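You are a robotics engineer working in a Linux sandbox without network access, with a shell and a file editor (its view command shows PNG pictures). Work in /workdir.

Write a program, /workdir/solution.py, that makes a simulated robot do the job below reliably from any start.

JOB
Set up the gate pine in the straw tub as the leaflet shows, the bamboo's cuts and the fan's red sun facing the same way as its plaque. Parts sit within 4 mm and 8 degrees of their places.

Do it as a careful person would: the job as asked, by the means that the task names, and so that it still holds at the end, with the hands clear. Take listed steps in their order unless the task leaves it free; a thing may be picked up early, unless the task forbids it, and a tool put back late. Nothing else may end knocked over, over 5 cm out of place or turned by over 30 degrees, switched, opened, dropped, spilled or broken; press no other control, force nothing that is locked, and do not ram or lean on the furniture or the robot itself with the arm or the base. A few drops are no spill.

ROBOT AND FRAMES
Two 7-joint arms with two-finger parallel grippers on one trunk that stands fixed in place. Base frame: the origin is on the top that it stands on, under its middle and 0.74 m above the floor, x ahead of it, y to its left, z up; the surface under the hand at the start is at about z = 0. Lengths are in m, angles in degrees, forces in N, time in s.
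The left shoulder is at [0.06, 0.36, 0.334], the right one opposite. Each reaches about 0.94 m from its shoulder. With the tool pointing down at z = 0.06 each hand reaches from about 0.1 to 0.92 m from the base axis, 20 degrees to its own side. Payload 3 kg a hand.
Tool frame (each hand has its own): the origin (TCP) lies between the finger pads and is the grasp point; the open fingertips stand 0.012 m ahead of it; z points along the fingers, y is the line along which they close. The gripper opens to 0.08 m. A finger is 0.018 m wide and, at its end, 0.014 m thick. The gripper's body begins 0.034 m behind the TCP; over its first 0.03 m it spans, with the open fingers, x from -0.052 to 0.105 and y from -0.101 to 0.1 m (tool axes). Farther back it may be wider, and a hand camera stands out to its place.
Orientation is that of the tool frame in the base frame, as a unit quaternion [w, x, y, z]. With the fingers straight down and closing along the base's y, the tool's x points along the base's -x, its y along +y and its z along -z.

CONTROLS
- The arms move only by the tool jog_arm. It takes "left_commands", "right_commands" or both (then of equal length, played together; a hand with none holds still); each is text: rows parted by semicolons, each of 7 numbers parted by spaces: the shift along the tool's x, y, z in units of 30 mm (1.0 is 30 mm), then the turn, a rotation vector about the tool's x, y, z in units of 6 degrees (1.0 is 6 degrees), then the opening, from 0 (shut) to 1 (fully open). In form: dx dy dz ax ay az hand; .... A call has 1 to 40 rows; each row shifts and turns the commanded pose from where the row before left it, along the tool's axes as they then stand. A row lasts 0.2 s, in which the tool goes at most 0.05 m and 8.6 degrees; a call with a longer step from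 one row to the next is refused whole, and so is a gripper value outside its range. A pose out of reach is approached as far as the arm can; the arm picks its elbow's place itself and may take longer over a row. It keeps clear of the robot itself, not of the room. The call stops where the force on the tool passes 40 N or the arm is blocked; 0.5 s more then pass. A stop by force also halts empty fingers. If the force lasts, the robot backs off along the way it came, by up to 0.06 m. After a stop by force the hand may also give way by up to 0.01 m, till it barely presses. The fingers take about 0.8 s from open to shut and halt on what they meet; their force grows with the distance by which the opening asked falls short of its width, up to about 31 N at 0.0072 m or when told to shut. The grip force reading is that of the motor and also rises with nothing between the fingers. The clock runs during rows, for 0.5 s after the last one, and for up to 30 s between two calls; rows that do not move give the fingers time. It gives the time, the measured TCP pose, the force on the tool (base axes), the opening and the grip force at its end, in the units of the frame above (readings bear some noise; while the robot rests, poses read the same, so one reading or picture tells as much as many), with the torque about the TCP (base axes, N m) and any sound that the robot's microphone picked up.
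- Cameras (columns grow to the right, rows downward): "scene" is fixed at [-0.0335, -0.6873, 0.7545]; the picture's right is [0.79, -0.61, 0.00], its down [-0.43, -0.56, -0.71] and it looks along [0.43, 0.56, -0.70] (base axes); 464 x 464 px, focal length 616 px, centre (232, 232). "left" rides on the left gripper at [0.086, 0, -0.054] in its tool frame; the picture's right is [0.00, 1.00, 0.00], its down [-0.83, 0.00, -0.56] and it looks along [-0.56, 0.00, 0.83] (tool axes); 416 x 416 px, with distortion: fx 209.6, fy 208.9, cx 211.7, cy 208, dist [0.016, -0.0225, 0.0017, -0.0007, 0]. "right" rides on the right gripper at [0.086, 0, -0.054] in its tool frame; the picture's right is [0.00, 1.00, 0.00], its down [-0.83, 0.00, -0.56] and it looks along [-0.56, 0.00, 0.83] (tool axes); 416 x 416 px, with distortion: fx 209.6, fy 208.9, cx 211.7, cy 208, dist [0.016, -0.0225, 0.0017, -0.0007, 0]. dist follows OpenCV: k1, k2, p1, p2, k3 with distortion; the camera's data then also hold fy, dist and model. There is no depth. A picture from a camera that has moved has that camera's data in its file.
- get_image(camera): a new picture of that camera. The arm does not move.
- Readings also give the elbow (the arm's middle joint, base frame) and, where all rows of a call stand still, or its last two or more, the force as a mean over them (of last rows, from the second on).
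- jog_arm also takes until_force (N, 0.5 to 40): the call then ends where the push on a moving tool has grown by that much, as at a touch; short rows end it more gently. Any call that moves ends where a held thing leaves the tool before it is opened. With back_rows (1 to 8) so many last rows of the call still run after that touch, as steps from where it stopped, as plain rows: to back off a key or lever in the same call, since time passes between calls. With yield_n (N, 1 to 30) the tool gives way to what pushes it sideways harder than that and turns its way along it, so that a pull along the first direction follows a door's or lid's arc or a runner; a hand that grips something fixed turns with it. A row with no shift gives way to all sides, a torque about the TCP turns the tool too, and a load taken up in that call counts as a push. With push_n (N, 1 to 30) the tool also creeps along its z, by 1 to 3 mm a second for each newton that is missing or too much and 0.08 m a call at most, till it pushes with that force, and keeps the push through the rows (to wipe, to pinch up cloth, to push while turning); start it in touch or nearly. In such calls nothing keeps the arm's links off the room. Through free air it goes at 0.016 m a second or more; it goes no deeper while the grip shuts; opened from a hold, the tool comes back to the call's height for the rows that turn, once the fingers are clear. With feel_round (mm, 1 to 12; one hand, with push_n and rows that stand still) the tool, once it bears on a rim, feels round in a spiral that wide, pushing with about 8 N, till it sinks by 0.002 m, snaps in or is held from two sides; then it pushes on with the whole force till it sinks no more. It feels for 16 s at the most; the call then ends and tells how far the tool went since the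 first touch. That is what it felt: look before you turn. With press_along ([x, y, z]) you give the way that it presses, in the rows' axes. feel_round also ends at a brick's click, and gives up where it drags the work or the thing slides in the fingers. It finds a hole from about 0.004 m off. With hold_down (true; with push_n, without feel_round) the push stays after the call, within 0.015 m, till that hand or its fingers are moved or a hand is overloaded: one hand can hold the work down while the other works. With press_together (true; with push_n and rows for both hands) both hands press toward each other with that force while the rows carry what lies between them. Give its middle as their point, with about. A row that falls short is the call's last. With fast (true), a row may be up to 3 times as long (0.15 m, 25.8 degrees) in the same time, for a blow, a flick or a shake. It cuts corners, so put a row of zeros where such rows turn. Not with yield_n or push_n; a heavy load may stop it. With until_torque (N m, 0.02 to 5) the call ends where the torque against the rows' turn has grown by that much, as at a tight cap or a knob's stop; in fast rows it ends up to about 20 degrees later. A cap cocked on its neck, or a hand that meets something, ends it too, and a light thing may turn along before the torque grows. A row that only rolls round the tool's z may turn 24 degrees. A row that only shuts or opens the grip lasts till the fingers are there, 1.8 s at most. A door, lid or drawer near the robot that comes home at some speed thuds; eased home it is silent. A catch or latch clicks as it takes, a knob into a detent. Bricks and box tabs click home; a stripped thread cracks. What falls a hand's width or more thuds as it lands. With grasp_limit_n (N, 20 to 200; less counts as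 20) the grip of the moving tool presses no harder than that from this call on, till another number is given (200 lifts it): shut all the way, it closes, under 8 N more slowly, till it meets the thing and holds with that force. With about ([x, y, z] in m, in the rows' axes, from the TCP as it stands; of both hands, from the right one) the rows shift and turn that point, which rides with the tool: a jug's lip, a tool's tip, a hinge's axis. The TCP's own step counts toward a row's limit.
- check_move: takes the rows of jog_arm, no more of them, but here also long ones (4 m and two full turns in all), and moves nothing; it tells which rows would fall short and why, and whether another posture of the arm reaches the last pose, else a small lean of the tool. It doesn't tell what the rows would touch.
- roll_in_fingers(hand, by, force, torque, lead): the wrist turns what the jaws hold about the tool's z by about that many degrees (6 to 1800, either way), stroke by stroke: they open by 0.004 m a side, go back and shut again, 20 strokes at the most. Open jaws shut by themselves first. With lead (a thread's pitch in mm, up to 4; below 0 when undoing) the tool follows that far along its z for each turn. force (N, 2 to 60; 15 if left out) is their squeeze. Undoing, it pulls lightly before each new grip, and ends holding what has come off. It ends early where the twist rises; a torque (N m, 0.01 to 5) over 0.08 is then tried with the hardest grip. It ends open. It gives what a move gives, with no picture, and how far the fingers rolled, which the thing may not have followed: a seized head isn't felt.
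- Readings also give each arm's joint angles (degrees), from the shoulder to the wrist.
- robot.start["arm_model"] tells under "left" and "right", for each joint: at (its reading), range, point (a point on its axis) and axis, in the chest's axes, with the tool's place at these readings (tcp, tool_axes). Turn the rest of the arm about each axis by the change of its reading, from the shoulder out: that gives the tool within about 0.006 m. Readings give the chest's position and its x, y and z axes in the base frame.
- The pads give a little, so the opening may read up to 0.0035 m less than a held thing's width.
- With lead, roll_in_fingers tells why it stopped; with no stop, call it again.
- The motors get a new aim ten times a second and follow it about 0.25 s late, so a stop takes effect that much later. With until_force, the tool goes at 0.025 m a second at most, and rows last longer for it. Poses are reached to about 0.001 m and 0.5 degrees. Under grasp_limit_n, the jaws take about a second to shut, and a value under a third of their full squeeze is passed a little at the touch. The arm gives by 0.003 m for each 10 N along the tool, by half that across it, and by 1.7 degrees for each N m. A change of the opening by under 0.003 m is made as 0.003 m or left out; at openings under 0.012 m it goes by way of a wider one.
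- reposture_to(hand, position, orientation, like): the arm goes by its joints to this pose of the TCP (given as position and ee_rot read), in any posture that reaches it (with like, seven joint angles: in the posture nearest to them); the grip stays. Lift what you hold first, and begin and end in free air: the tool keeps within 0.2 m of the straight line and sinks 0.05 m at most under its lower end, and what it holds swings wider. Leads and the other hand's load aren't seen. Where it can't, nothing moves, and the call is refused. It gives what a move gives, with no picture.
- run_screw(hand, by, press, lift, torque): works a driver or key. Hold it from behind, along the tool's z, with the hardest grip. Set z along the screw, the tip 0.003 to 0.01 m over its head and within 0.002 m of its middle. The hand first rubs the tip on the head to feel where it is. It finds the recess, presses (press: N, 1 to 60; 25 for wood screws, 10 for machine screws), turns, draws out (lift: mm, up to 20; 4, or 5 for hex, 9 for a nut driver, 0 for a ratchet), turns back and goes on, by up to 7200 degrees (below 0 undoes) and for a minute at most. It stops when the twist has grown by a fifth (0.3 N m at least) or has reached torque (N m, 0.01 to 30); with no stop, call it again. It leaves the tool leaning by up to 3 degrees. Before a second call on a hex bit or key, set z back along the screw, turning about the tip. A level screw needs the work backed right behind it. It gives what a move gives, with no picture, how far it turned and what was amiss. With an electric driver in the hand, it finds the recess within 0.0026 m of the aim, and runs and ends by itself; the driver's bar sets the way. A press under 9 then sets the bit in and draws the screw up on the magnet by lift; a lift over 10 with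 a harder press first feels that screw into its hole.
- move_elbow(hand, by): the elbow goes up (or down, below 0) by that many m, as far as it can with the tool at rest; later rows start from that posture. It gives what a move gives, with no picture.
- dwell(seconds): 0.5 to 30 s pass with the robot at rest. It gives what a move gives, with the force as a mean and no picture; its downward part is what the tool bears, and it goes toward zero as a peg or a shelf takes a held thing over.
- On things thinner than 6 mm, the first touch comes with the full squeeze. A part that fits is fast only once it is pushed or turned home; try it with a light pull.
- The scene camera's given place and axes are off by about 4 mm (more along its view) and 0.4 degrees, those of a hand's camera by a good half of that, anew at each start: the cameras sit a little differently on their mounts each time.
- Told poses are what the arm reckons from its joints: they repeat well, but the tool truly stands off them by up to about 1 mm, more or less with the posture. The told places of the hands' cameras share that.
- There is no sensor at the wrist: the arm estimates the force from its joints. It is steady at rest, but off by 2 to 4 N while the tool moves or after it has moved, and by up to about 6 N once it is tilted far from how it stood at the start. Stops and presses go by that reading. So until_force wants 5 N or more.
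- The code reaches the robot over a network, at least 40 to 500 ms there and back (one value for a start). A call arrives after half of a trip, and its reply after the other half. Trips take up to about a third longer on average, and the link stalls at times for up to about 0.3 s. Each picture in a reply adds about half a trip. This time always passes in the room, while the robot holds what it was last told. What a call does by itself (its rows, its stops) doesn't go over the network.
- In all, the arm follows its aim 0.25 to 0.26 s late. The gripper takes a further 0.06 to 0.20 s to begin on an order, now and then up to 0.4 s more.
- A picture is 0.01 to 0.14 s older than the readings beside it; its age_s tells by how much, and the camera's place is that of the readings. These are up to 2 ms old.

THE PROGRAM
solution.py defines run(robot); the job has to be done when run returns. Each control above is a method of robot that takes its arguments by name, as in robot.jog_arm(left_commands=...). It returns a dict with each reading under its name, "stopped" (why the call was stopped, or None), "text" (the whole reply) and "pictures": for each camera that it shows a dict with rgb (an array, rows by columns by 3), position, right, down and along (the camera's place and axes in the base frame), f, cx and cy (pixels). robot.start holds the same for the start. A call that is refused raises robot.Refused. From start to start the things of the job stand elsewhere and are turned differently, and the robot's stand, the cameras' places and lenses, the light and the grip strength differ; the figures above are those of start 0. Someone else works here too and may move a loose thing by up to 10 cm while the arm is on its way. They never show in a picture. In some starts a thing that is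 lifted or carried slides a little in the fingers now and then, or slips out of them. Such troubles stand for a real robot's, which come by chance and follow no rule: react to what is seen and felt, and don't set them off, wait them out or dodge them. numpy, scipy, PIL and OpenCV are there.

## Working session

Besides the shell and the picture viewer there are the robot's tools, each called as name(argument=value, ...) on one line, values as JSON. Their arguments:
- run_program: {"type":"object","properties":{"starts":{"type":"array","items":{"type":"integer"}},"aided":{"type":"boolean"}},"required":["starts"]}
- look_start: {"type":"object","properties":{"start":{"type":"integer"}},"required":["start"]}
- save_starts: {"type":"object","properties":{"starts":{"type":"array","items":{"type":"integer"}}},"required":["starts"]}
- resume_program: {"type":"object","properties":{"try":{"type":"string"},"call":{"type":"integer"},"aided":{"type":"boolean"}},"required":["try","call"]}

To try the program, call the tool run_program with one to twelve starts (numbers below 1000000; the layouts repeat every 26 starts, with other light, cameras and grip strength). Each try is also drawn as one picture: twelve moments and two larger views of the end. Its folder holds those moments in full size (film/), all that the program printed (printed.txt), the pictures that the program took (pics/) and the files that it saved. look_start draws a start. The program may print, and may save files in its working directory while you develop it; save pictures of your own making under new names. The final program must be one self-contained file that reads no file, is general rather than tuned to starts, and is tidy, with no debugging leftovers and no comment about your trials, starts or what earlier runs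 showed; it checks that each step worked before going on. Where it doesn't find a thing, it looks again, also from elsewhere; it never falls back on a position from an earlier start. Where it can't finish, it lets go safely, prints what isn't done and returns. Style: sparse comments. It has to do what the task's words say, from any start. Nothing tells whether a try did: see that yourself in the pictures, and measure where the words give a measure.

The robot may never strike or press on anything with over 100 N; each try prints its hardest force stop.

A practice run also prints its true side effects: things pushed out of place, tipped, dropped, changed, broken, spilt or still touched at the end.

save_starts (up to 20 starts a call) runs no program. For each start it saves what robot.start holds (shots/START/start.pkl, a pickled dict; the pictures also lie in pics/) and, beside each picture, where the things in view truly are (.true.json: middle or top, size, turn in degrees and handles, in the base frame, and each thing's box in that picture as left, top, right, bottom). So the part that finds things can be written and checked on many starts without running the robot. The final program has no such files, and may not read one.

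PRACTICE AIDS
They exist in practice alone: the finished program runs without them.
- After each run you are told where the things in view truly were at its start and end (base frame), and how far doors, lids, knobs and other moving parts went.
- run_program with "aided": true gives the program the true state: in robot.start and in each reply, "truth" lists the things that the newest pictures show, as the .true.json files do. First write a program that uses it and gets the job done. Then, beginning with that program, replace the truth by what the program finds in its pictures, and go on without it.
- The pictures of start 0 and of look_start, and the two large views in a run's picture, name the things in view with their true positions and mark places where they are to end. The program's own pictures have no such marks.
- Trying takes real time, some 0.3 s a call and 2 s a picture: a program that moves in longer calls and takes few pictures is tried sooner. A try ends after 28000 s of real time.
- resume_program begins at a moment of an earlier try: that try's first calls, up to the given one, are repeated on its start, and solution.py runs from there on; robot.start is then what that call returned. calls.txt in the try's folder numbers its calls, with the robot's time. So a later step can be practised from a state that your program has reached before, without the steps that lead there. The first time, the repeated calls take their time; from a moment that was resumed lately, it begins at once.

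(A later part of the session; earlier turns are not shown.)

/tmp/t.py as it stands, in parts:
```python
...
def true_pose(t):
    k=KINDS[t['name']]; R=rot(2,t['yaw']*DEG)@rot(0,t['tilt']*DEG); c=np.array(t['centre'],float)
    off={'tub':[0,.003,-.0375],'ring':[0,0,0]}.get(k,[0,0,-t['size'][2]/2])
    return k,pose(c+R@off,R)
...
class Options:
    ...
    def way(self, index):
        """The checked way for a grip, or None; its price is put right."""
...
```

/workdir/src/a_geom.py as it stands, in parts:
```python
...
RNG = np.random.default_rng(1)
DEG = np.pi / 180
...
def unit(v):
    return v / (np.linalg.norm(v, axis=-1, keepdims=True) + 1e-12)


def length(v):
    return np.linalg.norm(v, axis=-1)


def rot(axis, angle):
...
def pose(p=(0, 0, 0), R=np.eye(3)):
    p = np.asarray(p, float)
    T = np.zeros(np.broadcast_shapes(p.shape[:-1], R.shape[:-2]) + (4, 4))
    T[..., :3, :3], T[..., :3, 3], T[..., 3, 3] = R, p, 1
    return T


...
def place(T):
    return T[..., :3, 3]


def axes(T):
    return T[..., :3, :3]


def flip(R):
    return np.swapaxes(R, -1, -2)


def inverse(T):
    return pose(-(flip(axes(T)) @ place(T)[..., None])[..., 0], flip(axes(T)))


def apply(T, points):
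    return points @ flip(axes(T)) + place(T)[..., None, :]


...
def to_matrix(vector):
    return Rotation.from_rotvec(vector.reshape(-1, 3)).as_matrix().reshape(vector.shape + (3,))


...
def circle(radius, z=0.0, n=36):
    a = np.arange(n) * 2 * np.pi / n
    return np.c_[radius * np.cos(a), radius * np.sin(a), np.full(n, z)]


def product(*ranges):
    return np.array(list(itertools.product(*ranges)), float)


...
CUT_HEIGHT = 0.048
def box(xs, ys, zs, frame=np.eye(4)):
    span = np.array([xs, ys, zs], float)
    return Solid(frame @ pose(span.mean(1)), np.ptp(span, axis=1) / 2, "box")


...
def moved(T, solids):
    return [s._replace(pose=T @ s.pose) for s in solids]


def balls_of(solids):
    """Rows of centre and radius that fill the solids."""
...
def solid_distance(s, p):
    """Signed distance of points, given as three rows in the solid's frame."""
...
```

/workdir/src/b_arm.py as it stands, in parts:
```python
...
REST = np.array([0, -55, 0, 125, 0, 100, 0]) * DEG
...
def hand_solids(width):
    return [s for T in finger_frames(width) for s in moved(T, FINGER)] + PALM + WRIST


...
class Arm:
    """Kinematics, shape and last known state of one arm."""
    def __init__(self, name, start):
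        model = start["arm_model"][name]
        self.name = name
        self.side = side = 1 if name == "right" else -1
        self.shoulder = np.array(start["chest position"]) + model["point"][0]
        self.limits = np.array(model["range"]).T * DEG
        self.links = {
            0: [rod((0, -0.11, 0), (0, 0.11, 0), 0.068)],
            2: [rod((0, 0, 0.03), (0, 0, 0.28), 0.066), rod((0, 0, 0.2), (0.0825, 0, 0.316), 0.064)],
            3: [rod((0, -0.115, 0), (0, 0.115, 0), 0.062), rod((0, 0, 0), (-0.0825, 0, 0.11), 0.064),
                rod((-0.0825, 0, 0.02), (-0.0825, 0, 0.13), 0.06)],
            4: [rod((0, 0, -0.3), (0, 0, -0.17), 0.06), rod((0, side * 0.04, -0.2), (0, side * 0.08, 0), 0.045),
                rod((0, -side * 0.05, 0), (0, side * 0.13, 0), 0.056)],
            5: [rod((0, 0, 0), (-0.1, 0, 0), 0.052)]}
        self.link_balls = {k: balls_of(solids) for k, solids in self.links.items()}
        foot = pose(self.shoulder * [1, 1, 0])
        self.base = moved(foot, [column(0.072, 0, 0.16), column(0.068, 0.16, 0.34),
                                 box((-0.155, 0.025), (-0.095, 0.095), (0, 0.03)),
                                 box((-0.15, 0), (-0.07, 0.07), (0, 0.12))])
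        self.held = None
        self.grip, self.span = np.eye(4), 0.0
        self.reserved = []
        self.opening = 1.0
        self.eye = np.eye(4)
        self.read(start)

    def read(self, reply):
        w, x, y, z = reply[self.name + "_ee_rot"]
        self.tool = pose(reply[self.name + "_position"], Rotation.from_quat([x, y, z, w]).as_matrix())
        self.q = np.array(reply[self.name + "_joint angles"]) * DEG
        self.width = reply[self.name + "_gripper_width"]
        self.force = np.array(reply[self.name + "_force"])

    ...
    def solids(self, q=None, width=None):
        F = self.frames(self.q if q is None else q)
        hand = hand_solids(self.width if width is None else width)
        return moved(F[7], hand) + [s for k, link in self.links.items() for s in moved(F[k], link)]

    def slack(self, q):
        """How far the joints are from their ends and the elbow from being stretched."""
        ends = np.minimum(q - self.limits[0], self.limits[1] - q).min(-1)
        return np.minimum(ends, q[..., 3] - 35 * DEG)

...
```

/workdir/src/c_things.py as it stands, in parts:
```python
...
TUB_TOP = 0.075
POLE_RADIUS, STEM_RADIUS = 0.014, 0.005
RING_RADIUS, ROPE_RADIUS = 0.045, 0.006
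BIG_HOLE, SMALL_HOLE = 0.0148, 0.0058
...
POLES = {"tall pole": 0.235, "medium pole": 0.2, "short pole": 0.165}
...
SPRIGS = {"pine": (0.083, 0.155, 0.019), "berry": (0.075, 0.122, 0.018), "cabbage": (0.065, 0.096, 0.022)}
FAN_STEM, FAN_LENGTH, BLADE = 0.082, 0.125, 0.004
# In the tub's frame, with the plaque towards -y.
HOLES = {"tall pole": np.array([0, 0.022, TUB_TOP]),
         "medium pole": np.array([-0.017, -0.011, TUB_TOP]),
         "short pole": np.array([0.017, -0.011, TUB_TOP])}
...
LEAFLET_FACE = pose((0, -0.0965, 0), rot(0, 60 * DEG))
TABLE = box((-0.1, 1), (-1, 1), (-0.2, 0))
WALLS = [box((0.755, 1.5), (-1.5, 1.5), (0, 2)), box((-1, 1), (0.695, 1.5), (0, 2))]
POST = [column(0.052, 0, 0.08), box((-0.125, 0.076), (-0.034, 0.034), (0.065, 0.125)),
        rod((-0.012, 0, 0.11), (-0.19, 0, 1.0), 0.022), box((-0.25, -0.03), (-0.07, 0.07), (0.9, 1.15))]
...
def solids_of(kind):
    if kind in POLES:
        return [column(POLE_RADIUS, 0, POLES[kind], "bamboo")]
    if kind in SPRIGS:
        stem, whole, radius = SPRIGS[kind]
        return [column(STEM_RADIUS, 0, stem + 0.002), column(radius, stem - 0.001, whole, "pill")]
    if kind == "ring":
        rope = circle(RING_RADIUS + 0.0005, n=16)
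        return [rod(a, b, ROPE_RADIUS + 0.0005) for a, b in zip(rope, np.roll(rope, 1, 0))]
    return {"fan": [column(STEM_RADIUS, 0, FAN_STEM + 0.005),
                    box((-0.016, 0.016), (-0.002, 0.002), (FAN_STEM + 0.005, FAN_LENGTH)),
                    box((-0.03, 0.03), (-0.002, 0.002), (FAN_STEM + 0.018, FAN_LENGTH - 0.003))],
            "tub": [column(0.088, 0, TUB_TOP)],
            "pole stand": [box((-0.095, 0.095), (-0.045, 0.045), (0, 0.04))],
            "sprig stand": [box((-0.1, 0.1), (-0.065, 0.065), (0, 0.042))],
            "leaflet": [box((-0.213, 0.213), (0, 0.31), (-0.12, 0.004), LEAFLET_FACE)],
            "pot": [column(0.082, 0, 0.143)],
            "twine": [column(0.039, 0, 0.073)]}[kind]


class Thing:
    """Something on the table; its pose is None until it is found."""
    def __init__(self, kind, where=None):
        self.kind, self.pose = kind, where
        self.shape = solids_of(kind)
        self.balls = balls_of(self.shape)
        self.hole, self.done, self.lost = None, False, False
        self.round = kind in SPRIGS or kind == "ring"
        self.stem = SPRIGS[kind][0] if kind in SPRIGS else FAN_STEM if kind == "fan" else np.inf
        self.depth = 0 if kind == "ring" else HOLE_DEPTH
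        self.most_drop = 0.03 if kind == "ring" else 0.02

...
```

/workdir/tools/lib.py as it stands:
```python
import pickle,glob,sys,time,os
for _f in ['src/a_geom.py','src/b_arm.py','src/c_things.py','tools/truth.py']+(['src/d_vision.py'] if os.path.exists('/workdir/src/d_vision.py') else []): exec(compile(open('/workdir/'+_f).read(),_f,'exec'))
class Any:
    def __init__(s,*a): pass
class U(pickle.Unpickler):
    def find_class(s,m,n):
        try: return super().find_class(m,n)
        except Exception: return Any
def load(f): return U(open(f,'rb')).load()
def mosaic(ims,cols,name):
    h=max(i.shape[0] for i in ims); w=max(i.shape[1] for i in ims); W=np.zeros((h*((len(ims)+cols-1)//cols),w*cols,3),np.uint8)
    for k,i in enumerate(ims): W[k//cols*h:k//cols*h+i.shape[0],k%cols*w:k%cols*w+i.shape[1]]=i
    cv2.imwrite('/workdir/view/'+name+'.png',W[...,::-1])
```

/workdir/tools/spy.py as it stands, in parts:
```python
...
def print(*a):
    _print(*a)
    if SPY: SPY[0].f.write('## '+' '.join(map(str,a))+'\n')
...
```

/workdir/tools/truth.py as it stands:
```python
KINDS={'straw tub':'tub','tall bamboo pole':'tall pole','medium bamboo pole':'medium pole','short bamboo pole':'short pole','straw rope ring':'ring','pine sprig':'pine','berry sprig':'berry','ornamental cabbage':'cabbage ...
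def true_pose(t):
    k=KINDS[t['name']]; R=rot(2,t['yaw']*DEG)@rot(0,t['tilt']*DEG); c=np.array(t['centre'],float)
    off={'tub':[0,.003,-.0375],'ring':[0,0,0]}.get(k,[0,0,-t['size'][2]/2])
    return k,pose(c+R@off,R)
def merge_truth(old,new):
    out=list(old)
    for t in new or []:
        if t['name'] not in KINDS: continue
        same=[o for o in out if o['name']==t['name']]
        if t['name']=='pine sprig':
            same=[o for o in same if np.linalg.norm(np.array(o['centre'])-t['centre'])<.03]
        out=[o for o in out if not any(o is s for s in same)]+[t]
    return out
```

View /workdir/view/a.png

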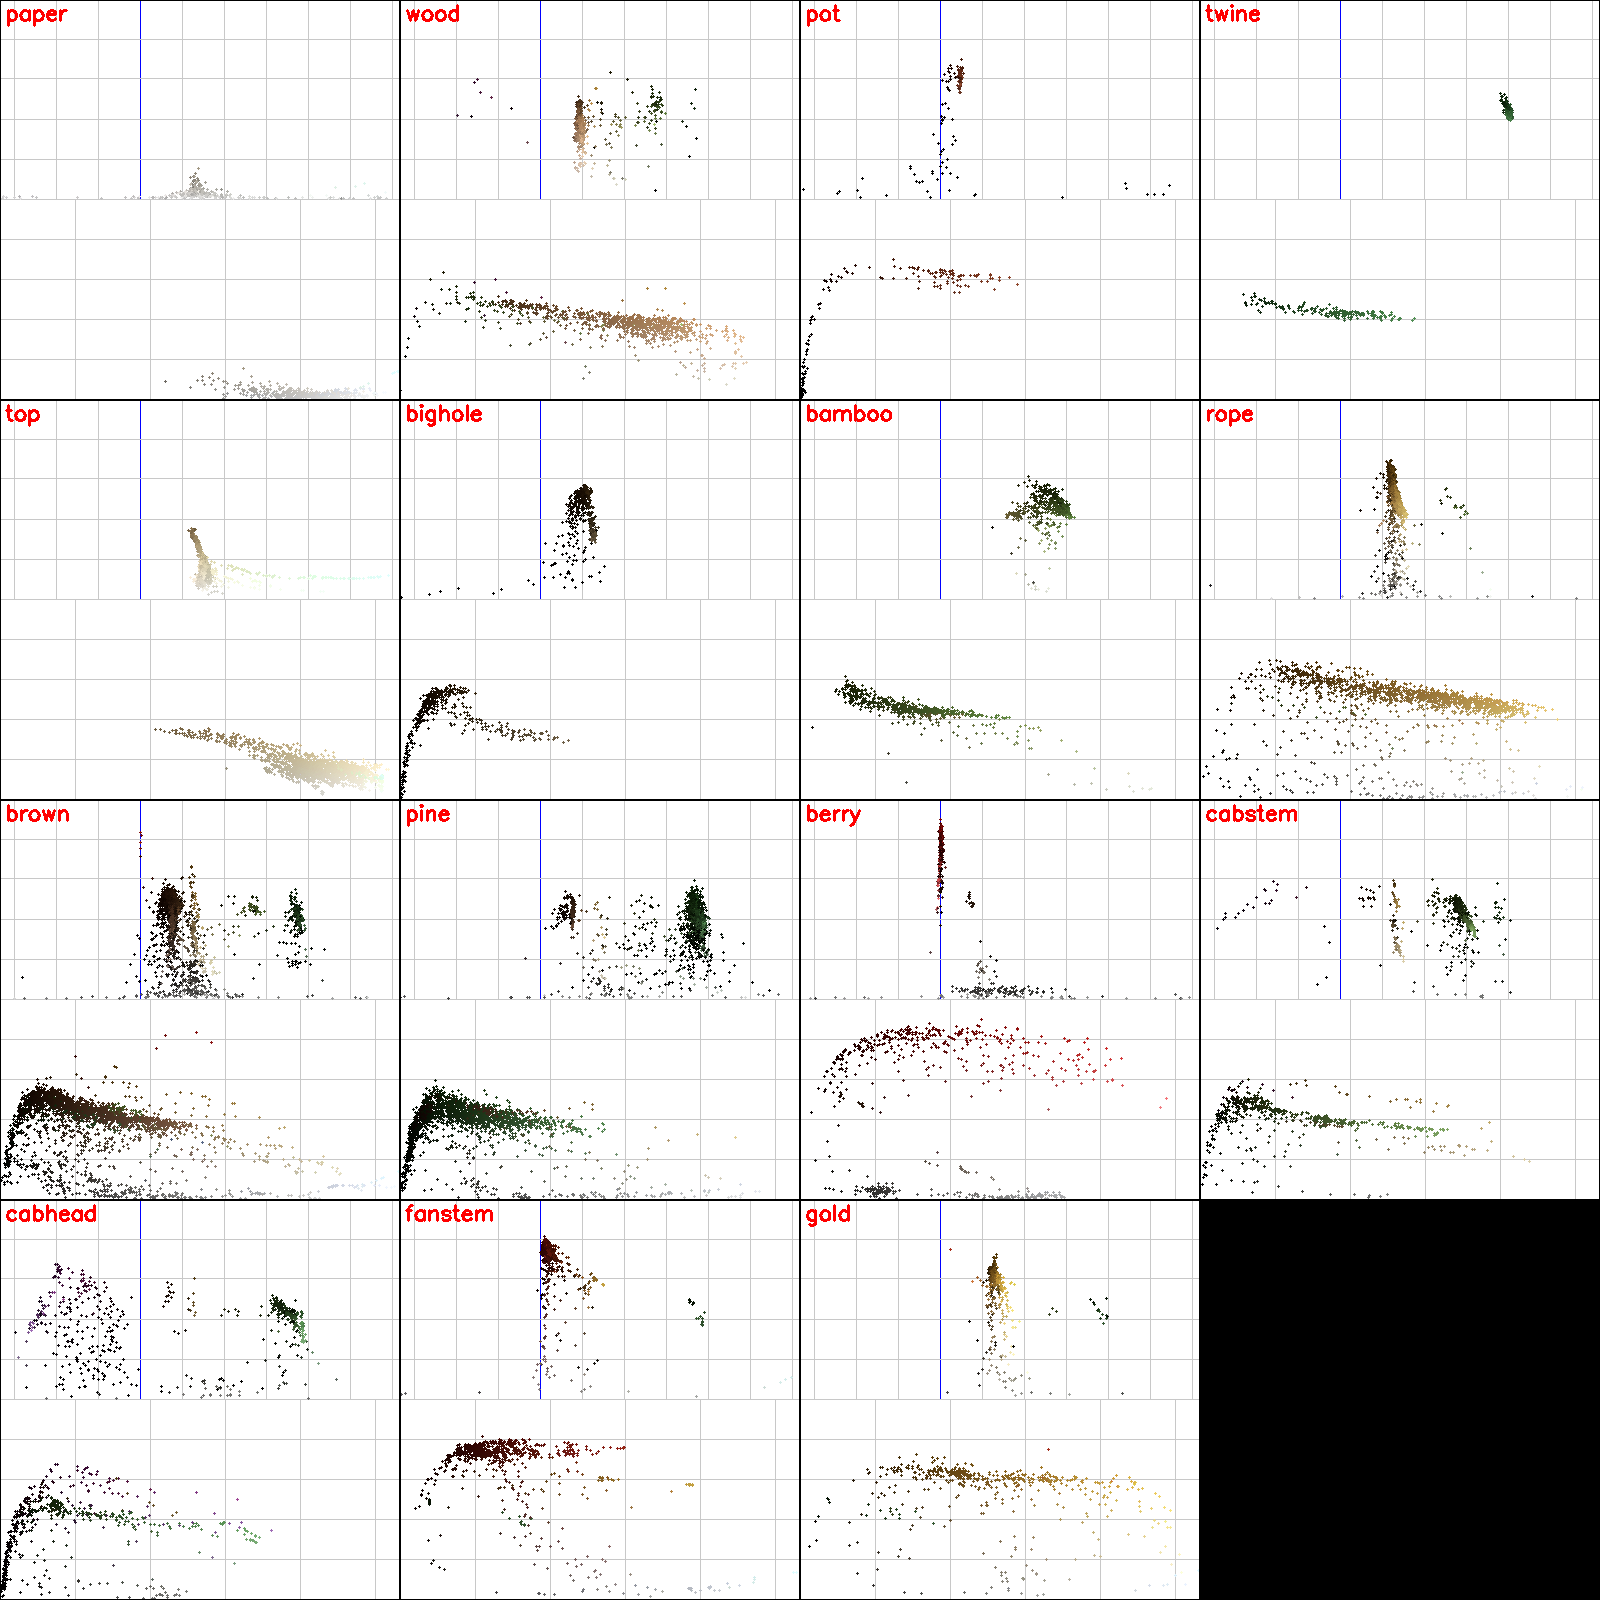

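```bash
cd /workdir && cat > src/d_vision.py <<'E'
# ---------------------------------------------------------------- how the things look

# Ranges of hue, saturation and brightness, and how well plain black passes for the colour.
COLOURS = {"red": ((-6, 9), (0.5, 2), (0, 300), 0.3),
           "clay": ((9, 18), (0.48, 0.75), (15, 200), 0),
           "bark": ((16, 27), (0.3, 0.65), (0, 160), 0.5),
           "wood": ((24, 33), (0.24, 0.58), (20, 300), 0),
           "straw": ((34, 46), (0.4, 0.8), (25, 300), 0),
           "cream": ((35, 62), (0.09, 0.37), (85, 300), 0),
           "bamboo": ((62, 98), (0.28, 0.7), (0, 300), 0.3),
           "leaf": ((98, 128), (0.26, 0.7), (0, 300), 0.4),
           "purple": ((-80, -22), (0.26, 0.8), (0, 300), 0.5),
           "paper": ((-180, 180), (-1, 0.09), (165, 300), 0),
           "grey": ((-180, 180), (-1, 0.13), (25, 300), 0)}

# Bits of outline. Each lies off its centre by the radii, square to its tangent and to the line of sight,
# and counts only where that direction has a share of more than "least" along "face".
Marks = namedtuple("Marks", "colour centre tangent radii face least width sharp")


def marks(colour, centre, tangent, radii=0.0, face=0.0, least=-1.0, width=0.012, sharp=1.0):
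    n = len(centre)
    vectors = [np.broadcast_to(v, (n, 3)) for v in (centre, unit(tangent), np.add(radii, 1e-6), face)]
    return Marks(np.full(n, colour), *vectors, *(np.broadcast_to(v, n) for v in (least, width, sharp)))


def joined(*groups):
    return Marks(*map(np.concatenate, zip(*groups)))


def both_ways(some):
    return joined(some, some._replace(tangent=-some.tangent))


def along(points):
    return np.roll(points, -1, 0) - np.roll(points, 1, 0)


def tube(colour, radius, low, high, step, **more):
    centres = np.linspace(low, high, int((high - low) / step) + 1)[:, None] * Z
    return both_ways(marks(colour, centres, Z, radius, width=radius, **more))


def blob(colour, height, radius, half, sharp=0.35):
    ways = product(*[(-1, 0, 1)] * 3)
    ways = ways[abs(ways).sum(1) % 2 == 1]
    return marks(colour, 0 * ways + height * Z, ways, [radius, radius, half], sharp=sharp)


def rim(colour, points, up, tangents=None, **more):
    """The border of a flat face, which lies to the left of the points."""
    tangents = along(points) if tangents is None else tangents
    return marks(colour, points, tangents, face=unit(np.cross(tangents, up)), least=0.22, **more)


def ridge(colour, points, one, other, **more):
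    """The edge between two faces with these normals, where it stands against the background."""
    face = unit(one + other)
    return both_ways(marks(colour, points, np.cross(one, other), face=face, least=(face * one).sum(-1), **more))


def polygon(corners, step):
    """Points on the sides, and the sides' directions."""
    corners = np.array(corners, float)
    points, tangents = [], []
    for a, b in zip(corners, np.roll(corners, -1, 0)):
        n = int(length(b - a) / step) + 1
        points += list(a + (np.arange(n)[:, None] + 0.5) / n * (b - a))
        tangents += [unit(b - a)] * n
    return np.array(points), np.array(tangents)


def rectangle(x0, x1, y0, y1, step):
    return polygon([(x0, y0, 0), (x1, y0, 0), (x1, y1, 0), (x0, y1, 0)], step)


def stem_marks(colour, top):
    return joined(tube(colour, STEM_RADIUS, 0.007, top - 0.003, 0.005),
                  ridge(colour, circle(0.003, n=8), circle(1, n=8), -Z, width=0.004))


def pole_marks(whole):
    outward, slope = circle(1, n=28), CUT_HEIGHT / POLE_RADIUS / 2
    cut = POLE_RADIUS * outward + (whole - CUT_HEIGHT / 2 + slope * POLE_RADIUS * outward[:, 1:2]) * Z
    up = unit(np.array([0, -slope, 1]))
    sides = tube("bamboo", POLE_RADIUS, 0.008, whole - 0.012, 0.009, face=Y)
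    behind = ridge("bamboo", cut, outward, up, width=0.005)
    return joined(sides._replace(least=1 - 2 * (whole - sides.centre[:, 2]) / CUT_HEIGHT),
                  ridge("bamboo", circle(POLE_RADIUS - 0.0015, n=16), circle(1, n=16), -Z),
                  rim("cream", cut, up, width=0.002), Marks(*(v[len(cut):] for v in behind)))


def fan_marks():
    arc = rot(1, np.linspace(43, -43, 5) * DEG) @ (0.044 * Z) + 0.081 * Z
    points, tangents = polygon([(0.004, 0, 0.085), *arc, (-0.004, 0, 0.085)], 0.007)
    outward = np.cross(tangents, -Y)
    sun = circle(0.0095, n=12) @ rot(0, 90 * DEG).T + [0, -BLADE / 2, 0.11]
    edges = [ridge("straw", (points + side * BLADE / 2)[:-2], outward[:-2], side, width=0.003) for side in (Y, -Y)]
    return joined(stem_marks("red", FAN_STEM), rim("red", sun, -Y, width=0.005), *edges)


def tub_marks():
    holes = [hole + circle(BIG_HOLE, n=16) if name in POLES else hole + circle(SMALL_HOLE, n=12)
             for name, hole in HOLES.items() if name != "ring"]
    return joined(rim("cream", circle(0.083, TUB_TOP, 30), Z, sharp=0.3),
                  *(rim("cream", hole[::-1], Z, width=0.005) for hole in holes))


def block_marks(solid):
    x, y, z = solid.half
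    points, tangents = rectangle(-x, x, -y, y, 0.025)
    outward = np.cross(tangents, Z)
    return joined(ridge("wood", points + 2 * z * Z, outward, Z), ridge("wood", points, outward, -Z, sharp=0.5))


def marks_of(kind):
    if kind in POLES:
        return pole_marks(POLES[kind])
    if kind in SPRIGS:
        stem, whole, radius = SPRIGS[kind]
        bark, head = {"pine": ("bark", "leaf"), "berry": ("bark", "red"), "cabbage": ("bamboo", "leaf purple")}[kind]
        return joined(stem_marks(bark, stem), blob(head, (stem + whole) / 2, radius, (whole - stem) / 2))
    if kind == "ring":
        rope = circle(RING_RADIUS, n=32)
        return both_ways(marks("straw", rope, along(rope), ROPE_RADIUS, width=0.004))
    if kind == "leaflet":
        points, tangents = rectangle(-0.21, 0.21, 0, 0.297, 0.025)
        R = axes(LEAFLET_FACE)
        return rim("paper", apply(LEAFLET_FACE, points), R[:, 2], tangents @ R.T, width=0.007)
    if kind == "corner":
        points, tangents = rectangle(-0.7, 0, -1.2, 0, 0.03)
        keep = (points[:, :2] == 0).any(1)
        return rim("grey", points[keep], Z, tangents[keep], width=0.03)
    if kind == "pot":
        return joined(*(ridge("clay", circle(r, z, 20), circle(1, n=20), up) for r, z, up in ((0.08, 0.14, Z), (0.055, 0, -Z))))
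    if kind == "twine":
        return blob("leaf", 0.036, 0.038, 0.038)
    return fan_marks() if kind == "fan" else tub_marks() if kind == "tub" else block_marks(solids_of(kind)[0])


def token_of(kind):
    """A point of the thing that shows a telling colour from all sides."""
    if kind in POLES:
        return "bamboo", POLES[kind] / 2 * Z
    if kind in SPRIGS:
        return {"pine": "leaf", "berry": "red", "cabbage": "leaf purple"}[kind], sum(SPRIGS[kind][:2]) / 2 * Z
    colour, point = {"ring": ("straw", RING_RADIUS * X), "fan": ("straw", 0.105 * Z), "tub": ("cream", TUB_TOP * Z),
                     "leaflet": ("paper", (0, -0.04, 0.1)), "corner": ("grey", (-0.05, -0.05, 0)),
                     "pot": ("clay", 0.07 * Z), "twine": ("leaf", 0.036 * Z)}.get(kind, ("wood", 0.04 * Z))
    return colour, np.array(point)


# ---------------------------------------------------------------- pictures

def band(value, span, soft):
    return np.clip(np.minimum(value - span[0], span[1] - value) / soft + 1, 0, 1)


def sample(image, u, v):
    u, v = (np.ascontiguousarray(c, np.float32).reshape(len(c), -1) for c in (u, v))
    return cv2.remap(image, u, v, cv2.INTER_LINEAR, borderMode=cv2.BORDER_REPLICATE)


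def grey_gain(rgb):
    """Gains for the three colours that make the table grey."""
    smooth = cv2.blur(rgb[:len(rgb) * 2 // 3].astype(np.float32), (5, 5)).reshape(-1, 3) + 4
    smooth = smooth[(smooth[:, 1] > 50) & (smooth[:, 1] < 200)]
    casts, cast = np.log(smooth / smooth[:, 1:2]), np.zeros(3)
    for reach in (0.35, 0.2, 0.1, 0.06, 0.04):
        apart = length(casts - cast)
        cast = casts[apart <= max(reach, apart.min())].mean(0)
    return np.exp(-cast)


class Shot:
    """A picture from a hand's camera, and what of the robot was in the way."""

    def __init__(self, picture, arm, robot_solids):
        self.arm, self.drift = arm, np.eye(4)
        self.told = pose(picture["position"], np.c_[picture["right"], picture["down"], picture["along"]])
        self.f = picture["f"]
        self.lens = np.array([[self.f, 0, picture["cx"]], [0, picture.get("fy", self.f), picture["cy"]], [0, 0, 1]])
        self.size = picture["rgb"].shape[1::-1]
        maps = cv2.initUndistortRectifyMap(self.lens, np.array(picture.get("dist", [0.0] * 5)), None, self.lens,
                                           self.size, cv2.CV_32FC1)
        rgb = cv2.remap(picture["rgb"].astype(np.float32), *maps, cv2.INTER_CUBIC, borderMode=cv2.BORDER_REPLICATE)
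        rgb = np.clip(rgb, 0, 255)
        self.rgb = cv2.GaussianBlur((rgb * arm.gain ** (1 - (rgb / 255) ** 4)).astype(np.float32), (0, 0), 0.6)
        u, v = np.meshgrid(*(np.arange(0.5, n, 2) for n in self.size))
        self.rays = unit(np.stack([u, v, np.ones_like(u)], -1) @ np.linalg.inv(self.lens).T).astype(np.float32)
        self.shades = {}
        self.robot_depth = self.depth = self.depth_of(robot_solids)
        self.robot_depth[[0, -1]] = self.robot_depth[:, [0, -1]] = 0

    @property
    def camera(self):
        return self.drift @ self.told @ self.arm.eye

    @property
    def eye(self):
        return place(self.camera)

    def shade(self, colours):
        """For each pixel, how well it passes for one of the colours."""
        if colours not in self.shades:
            r, g, b = cv2.split(self.rgb)
            across, up, bright = r - (g + b) / 2, 0.866 * (g - b), self.rgb.max(-1)
            hue, chroma = np.arctan2(up, across) / DEG, np.hypot(across, up)
            fits = []
            for hues, saturations, brightness, black in map(COLOURS.get, colours.split()):
                fits += [band(hue, hues, 4 + 90 / (chroma + 2)) * band(chroma / (bright + 10), saturations, 0.07)
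                         * band(bright, brightness, 25), black * band(bright, (-1, 9), 9)]
            self.shades[colours] = np.max(fits, axis=0).astype(np.float32)
        return self.shades[colours]

    def depth_of(self, solids):
        """At half the resolution, the distance to the first of the solids."""
        rays = self.rays.reshape(-1, 3)
        out = np.full(len(rays), 9, np.float32)
        for s in solids:
            local = (inverse(s.pose) @ self.camera).astype(np.float32)
            eye, far, reach = place(local), length(place(local)), length(s.half) + 0.003
            live = np.flatnonzero(rays @ (-eye @ axes(local)) > (np.sqrt(far ** 2 - reach ** 2) if far > reach else -9))
            ways, t = axes(local) @ rays[live].T, np.full(len(live), max(far - reach, 0.005), np.float32)
            last = np.full(len(live), 9.0)
            for _ in range(30):
                d = solid_distance(s, eye[:, None] + ways * t)
                hit = d < 0.001
                out[live[hit]] = np.minimum(out[live[hit]], (t + d)[hit])
                on = ~hit & (d < last)
                live, ways, t, last = live[on], ways[:, on], (t + d)[on], d[on]
                if not len(live):
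                    break
        return out.reshape(self.rays.shape[:2])

    def cover(self, solids, rivals=()):
        """Notes what hides things; the rivals look so like the thing sought that they count wherever they stand."""
        self.depth = np.minimum(self.robot_depth, self.depth_of(solids))
        self.depth[self.depth_of(rivals) < 9] = 0

    def pixels(self, seen):
        """Column and row of points in the camera's frame."""
        z = np.maximum(seen[..., 2], 1e-3)
        return self.lens[0, 0] * seen[..., 0] / z + self.lens[0, 2], self.lens[1, 1] * seen[..., 1] / z + self.lens[1, 2]

    def shows(self, seen):
        u, v = (np.clip(c / 2, 0, n - 1).astype(int) for c, n in zip(self.pixels(seen), self.depth.shape[::-1]))
        return (length(seen) < self.depth[v, u] + 0.002) & (seen[..., 2] > 0.02)

    def shades_at(self, colours, seen):
        """Shades at points that are given along the second axis for these colours."""
        u, v = self.pixels(seen)
        out = np.zeros(u.shape, np.float32)
        for name in np.unique(colours):
            some = colours == name
            out[:, some] = sample(self.shade(name), u[:, some], v[:, some])
        return out

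    def outline(self, some, poses):
        """In the camera's frame: the marks' points and outward directions, and which of them can be seen."""
        T = (inverse(self.camera) @ poses).astype(np.float32)
        centre, tangent, radii, face = (v.astype(np.float32) for v in some[1:5])
        outward = unit(np.cross(centre - place(inverse(T)).astype(np.float32)[..., None, :], tangent))
        points = apply(T, centre + radii * unit(radii * outward))
        valid = ((outward * face).sum(-1) > some.least) & self.shows(points)
        return points, outward @ flip(axes(T)), valid


# ---------------------------------------------------------------- fitting

def agreement(some, poses, shots, blur):
    """For each pose, the sum of how well the marks lie on a border of their colour, and how many were in sight."""
    total, count = 0.0, 0.0
    spread = 0.3 + 0.7 * (np.arange(len(some.least)) * 0.618 % 1)
    for shot in shots:
        points, outward, valid = shot.outline(some, poses)
        step = np.maximum(blur * spread, 1.6 * points[..., 2] / shot.f).astype(np.float32)
        inside = shot.shades_at(some.colour, points - np.minimum(step, some.width)[..., None] * outward)
        outside = shot.shades_at(some.colour, points + step[..., None] * outward)
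        total = total + (valid * inside * (1 - 0.7 * outside)).sum(-1)
        count = count + valid.sum(-1)
    return total, count


def nudged(poses, pivots, change):
    """The poses shifted, and turned about the pivots, in their own axes."""
    return poses @ pose(pivots + change[..., :3], to_matrix(change[..., 3:])) @ pose(-pivots)


def anneal(thing, shots, poses, spread, bonus=lambda poses: 0.0):
    """Breeds from the poses that agree best, in ever finer steps from the spread down; the best pose and its score."""
    some, size = thing.marks, length(np.ptp(thing.marks.centre, axis=0))
    turns = np.array([1.5, 1.5, 8 if thing.kind in POLES or thing.kind == "fan" else 2.5]) / max(size, 0.05)
    for step in np.geomspace(spread, 0.0012, 14):
        total, count = agreement(some, poses, shots, min(0.002 + step, 0.03))
        score = total - 0.3 * count + bonus(poses)
        order = np.argsort(-score)[:25]
        best = poses[order[0]], score[order[0]]
        change = RNG.normal(size=(300, 6)) * np.r_[1, 1, 1, turns] * step * thing.freedom
        change *= (RNG.random((300, 6)) < 0.5) * np.exp(RNG.normal(-0.3, 0.7, (300, 1)))
        poses = np.vstack([poses[order], nudged(poses[RNG.choice(order, 300)], RNG.choice(some.centre, 300), change)])
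    return best


# Edges found in a shot: the marks' centres and radii, the planes through the camera that touch them, and weights.
Edges = namedtuple("Edges", "shot centre radius plane weight")


def find_edges(some, where, shot, reach):
    """The likeliest edge within so many pixels of each mark."""
    points, outward, valid = shot.outline(some, where)
    some, points, outward = Marks(*(v[valid] for v in some)), points[valid], outward[valid]
    if not valid.any():
        return Edges(shot, points, np.zeros(0), points, np.zeros(0))
    offsets = np.arange(-reach - 2, reach + 2.1, 0.5)
    pixel = length(points) / shot.f
    line = points + offsets[:, None, None] * pixel[:, None] * outward
    tone, shade = sample(np.sqrt(shot.rgb + 8), *shot.pixels(line)), shot.shades_at(some.colour, line)
    slope = length(tone[4:] - tone[:-4])
    before, here, after = slope[1:-3], slope[2:-2], slope[3:-1]
    inside = np.maximum(shade[:-8], shade[1:-7])
    merit = (here >= before) * (here >= after) * here / (here + 1.5) * (0.1 + inside) * (1 - 0.6 * shade[8:])
    best = (merit * np.exp(-(offsets[4:-4, None] / reach) ** 2 / 2)).argmax(0), np.arange(len(points))
    bend = np.maximum(2 * here[best] - before[best] - after[best], 1e-6)
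    offset = offsets[4:-4][best[0]] + np.clip((after[best] - before[best]) / bend / 4, -0.25, 0.25)
    plane = unit(outward - (offset / shot.f)[:, None] * unit(points))
    centres = apply(inverse(shot.camera) @ where, some.centre)
    radius = ((points - centres) * outward).sum(-1) + (offset / shot.f) * ((centres - points) * unit(points)).sum(-1) * -1
    return Edges(shot, some.centre, radius, plane, some.sharp * merit[best])


def misses(edges, camera, where):
    """How many pixels each mark lies off its edge."""
    centres = apply(inverse(camera) @ where, edges.centre)
    return edges.shot.f * ((centres * edges.plane).sum(-1) + edges.radius) / length(centres)


def settle(found, arrange, prior, slack):
    """Robust least squares: arrange gives camera and pose for each set of edges. The solution and its covariance."""
    weights = np.concatenate([edges.weight for edges in found])

    def offs(x):
        return np.concatenate([misses(edges, *pair) for edges, pair in zip(found, arrange(x))])

    x = np.zeros(len(prior))
    slopes = np.array([offs(1e-5 * e) - offs(x) for e in np.eye(len(x))]).T / 1e-5
    for _ in range(6):
        r = offs(x)
        w = weights / (1 + (r / slack) ** 2) ** 2
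        stiffness = slopes.T @ (w[:, None] * slopes) + np.diag(prior ** -2.0)
        x = x - np.linalg.solve(stiffness, slopes.T @ (w * r) + x / prior ** 2)
    return x, np.linalg.inv(stiffness)


def refine(thing, where, shots, reaches=(5, 3, 2)):
    """The pose that puts the outline on the edges, and its covariance about the thing's origin."""
    prior = np.array([0.004] * 3 + [0.06] * 3) * thing.freedom + 1e-7
    for reach in reaches:
        found = [find_edges(thing.marks, where, shot, reach) for shot in shots]
        x, doubt = settle(found, lambda x: [(s.camera, nudged(where, 0 * Z, x)) for s in shots], prior, reach * 0.6)
        where = nudged(where, 0 * Z, x)
    return where, doubt


def quality(thing, where, shots):
    """From 0 to 1: how well the thing shows at that pose."""
    total, count = agreement(thing.marks, where[None], shots, 0.004)
    return total[0] / (count[0] + 6)


E
python3 - <<'E'
import re
p='/workdir/src/c_things.py'; s=open(p).read()
s=s.replace('FAN_STEM, FAN_LENGTH, BLADE = 0.082, 0.125, 0.004','FAN_STEM, FAN_LENGTH, BLADE = 0.082, 0.125, 0.005')
s=s.replace('''WALLS = [box((0.755, 1.5), (-1.5, 1.5), (0, 2)), box((-1, 1), (0.695, 1.5), (0, 2))]
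''','''WALLS = [box((0, 0.7), (-2, 0.7), (0, 2)), box((-2, 0), (0, 0.7), (0, 2))]
''')
s=s.replace('''            "pot": [column''','''            "corner": WALLS,
            "pot": [column''')
s=s.replace('''        self.balls = balls_of(self.shape)
''','''        self.marks = marks_of(kind)
        self.colour, self.token = token_of(kind)
        self.loose = kind in POLES or kind in SPRIGS or kind in ("ring", "fan")
''')
s=s.replace('''        self.stem = SPRIGS''','''        self.freedom = np.array([1, 1, 1, 1, 1, not self.round] if self.loose else [1, 1, 0, 0, 0, 1], float)
        self.stem = SPRIGS''')
open(p,'w').write(s)
p='/workdir/src/b_arm.py'; s=open(p).read()
s=s.replace("self.eye = np.eye(4)\n","self.eye, self.gain = np.eye(4), np.ones(3)\n")
s=s.replace('''    def slack(self''','''    def own_sight(self):
        """What of its own hand the camera sees."""
        return moved(self.tool, hand_solids(self.width)[:5])

    def slack(self''')
open(p,'w').write(s)
E
grep -n "\.balls" src/*.py
cat >> tools/lib.py <<'E'
def shots_of(d,pick=lambda e:True,arms=None):
    arms=arms or {n:Arm(n,d['start']) for n in('left','right')}
    for n,a in arms.items(): a.gain=grey_gain(next(e for e in d['log'] if e['arm']==n)['pic']['rgb'])
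    out=[]
    for k,e in enumerate(d['log']):
        if not pick(e): continue
        for n,a in arms.items():
            if isinstance(e['q'],dict): a.q,a.tool,a.width=e['q'][n],e['tool'][n],e['width'][n]
            elif n==e['arm']: a.q,a.tool,a.width=e['q'],e['tool'],e['width']
            else: a.q=REST
        a=arms[e['arm']]; o=arms['left' if a.name=='right' else 'right']
        s=Shot(e['pic'],a,a.own_sight()+a.base+o.base+o.solids()+POST); s.e=e; s.k=k; out.append(s)
    return out,arms
def draw(shot,items,scale=2,crop=None,edges=False):
    im=cv2.resize(np.clip(255*(shot.rgb/255)**.7,0,255).astype(np.uint8),None,fx=scale,fy=scale,interpolation=cv2.INTER_CUBIC); c=[]
    for t,T,col in items:
        p,o,v=shot.outline(t.marks,T); u,w=shot.pixels(p); c.append(np.c_[u,w])
        for a,b in zip(u[v],w[v]): cv2.circle(im,(int((a+.5)*scale*16-8),int((b+.5)*scale*16-8)),16,col,-1,cv2.LINE_AA,4)
    if crop:
        c=np.clip(c[0],0,416); m=(c.min(0)+c.max(0))/2*scale; h=max(np.ptp(c,axis=0).max()*scale*1.25,60); M=np.array([[crop/h,0,crop/2-m[0]*crop/h],[0,crop/h,crop/2-m[1]*crop/h]]); im=cv2.warpAffine(im,M,(crop,crop),flags=cv2.INTER_AREA)
    return im
E
cat > /tmp/t1.py <<'E'
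exec(open('/workdir/tools/lib.py').read())
d=load('/workdir/runs/014_start52/data.pkl'); t=time.time()
S,arms=shots_of(d,lambda e:e['tag'] in('survey',)); print(time.time()-t,len(S))
ths=[Thing(*true_pose(t)) for t in S[-1].e['truth']]
pot=[t for t in ths if t.kind=='pot'][0]; ths.append(Thing('corner',pose(place(pot.pose)*[1,1,0]+[.14,.155,0])))
print([(t.kind,len(t.marks.least)) for t in ths])
ims=[]
for s in S[:4]:
    im=draw(s,[(t,t.pose,(0,255,255)) for t in ths]); m=cv2.resize((s.robot_depth<9).astype(np.uint8),im.shape[:2],interpolation=cv2.INTER_NEAREST)>0; im[m,0]=im[m,0]//2; ims.append(im)
mosaic(ims,2,'a')
E
python3 /tmp/t1.py
```

```text
0.28192615509033203 6
[('twine', 14), ('pot', 80), ('pole stand', 96), ('leaflet', 58), ('tub', 138), ('tall pole', 136), ('medium pole', 130), ('short pole', 122), ('ring', 64), ('pine', 60), ('pine', 60), ('berry', 56), ('cabbage', 54), ('fan', 154), ('sprig stand', 120), ('corner', 65)]
```

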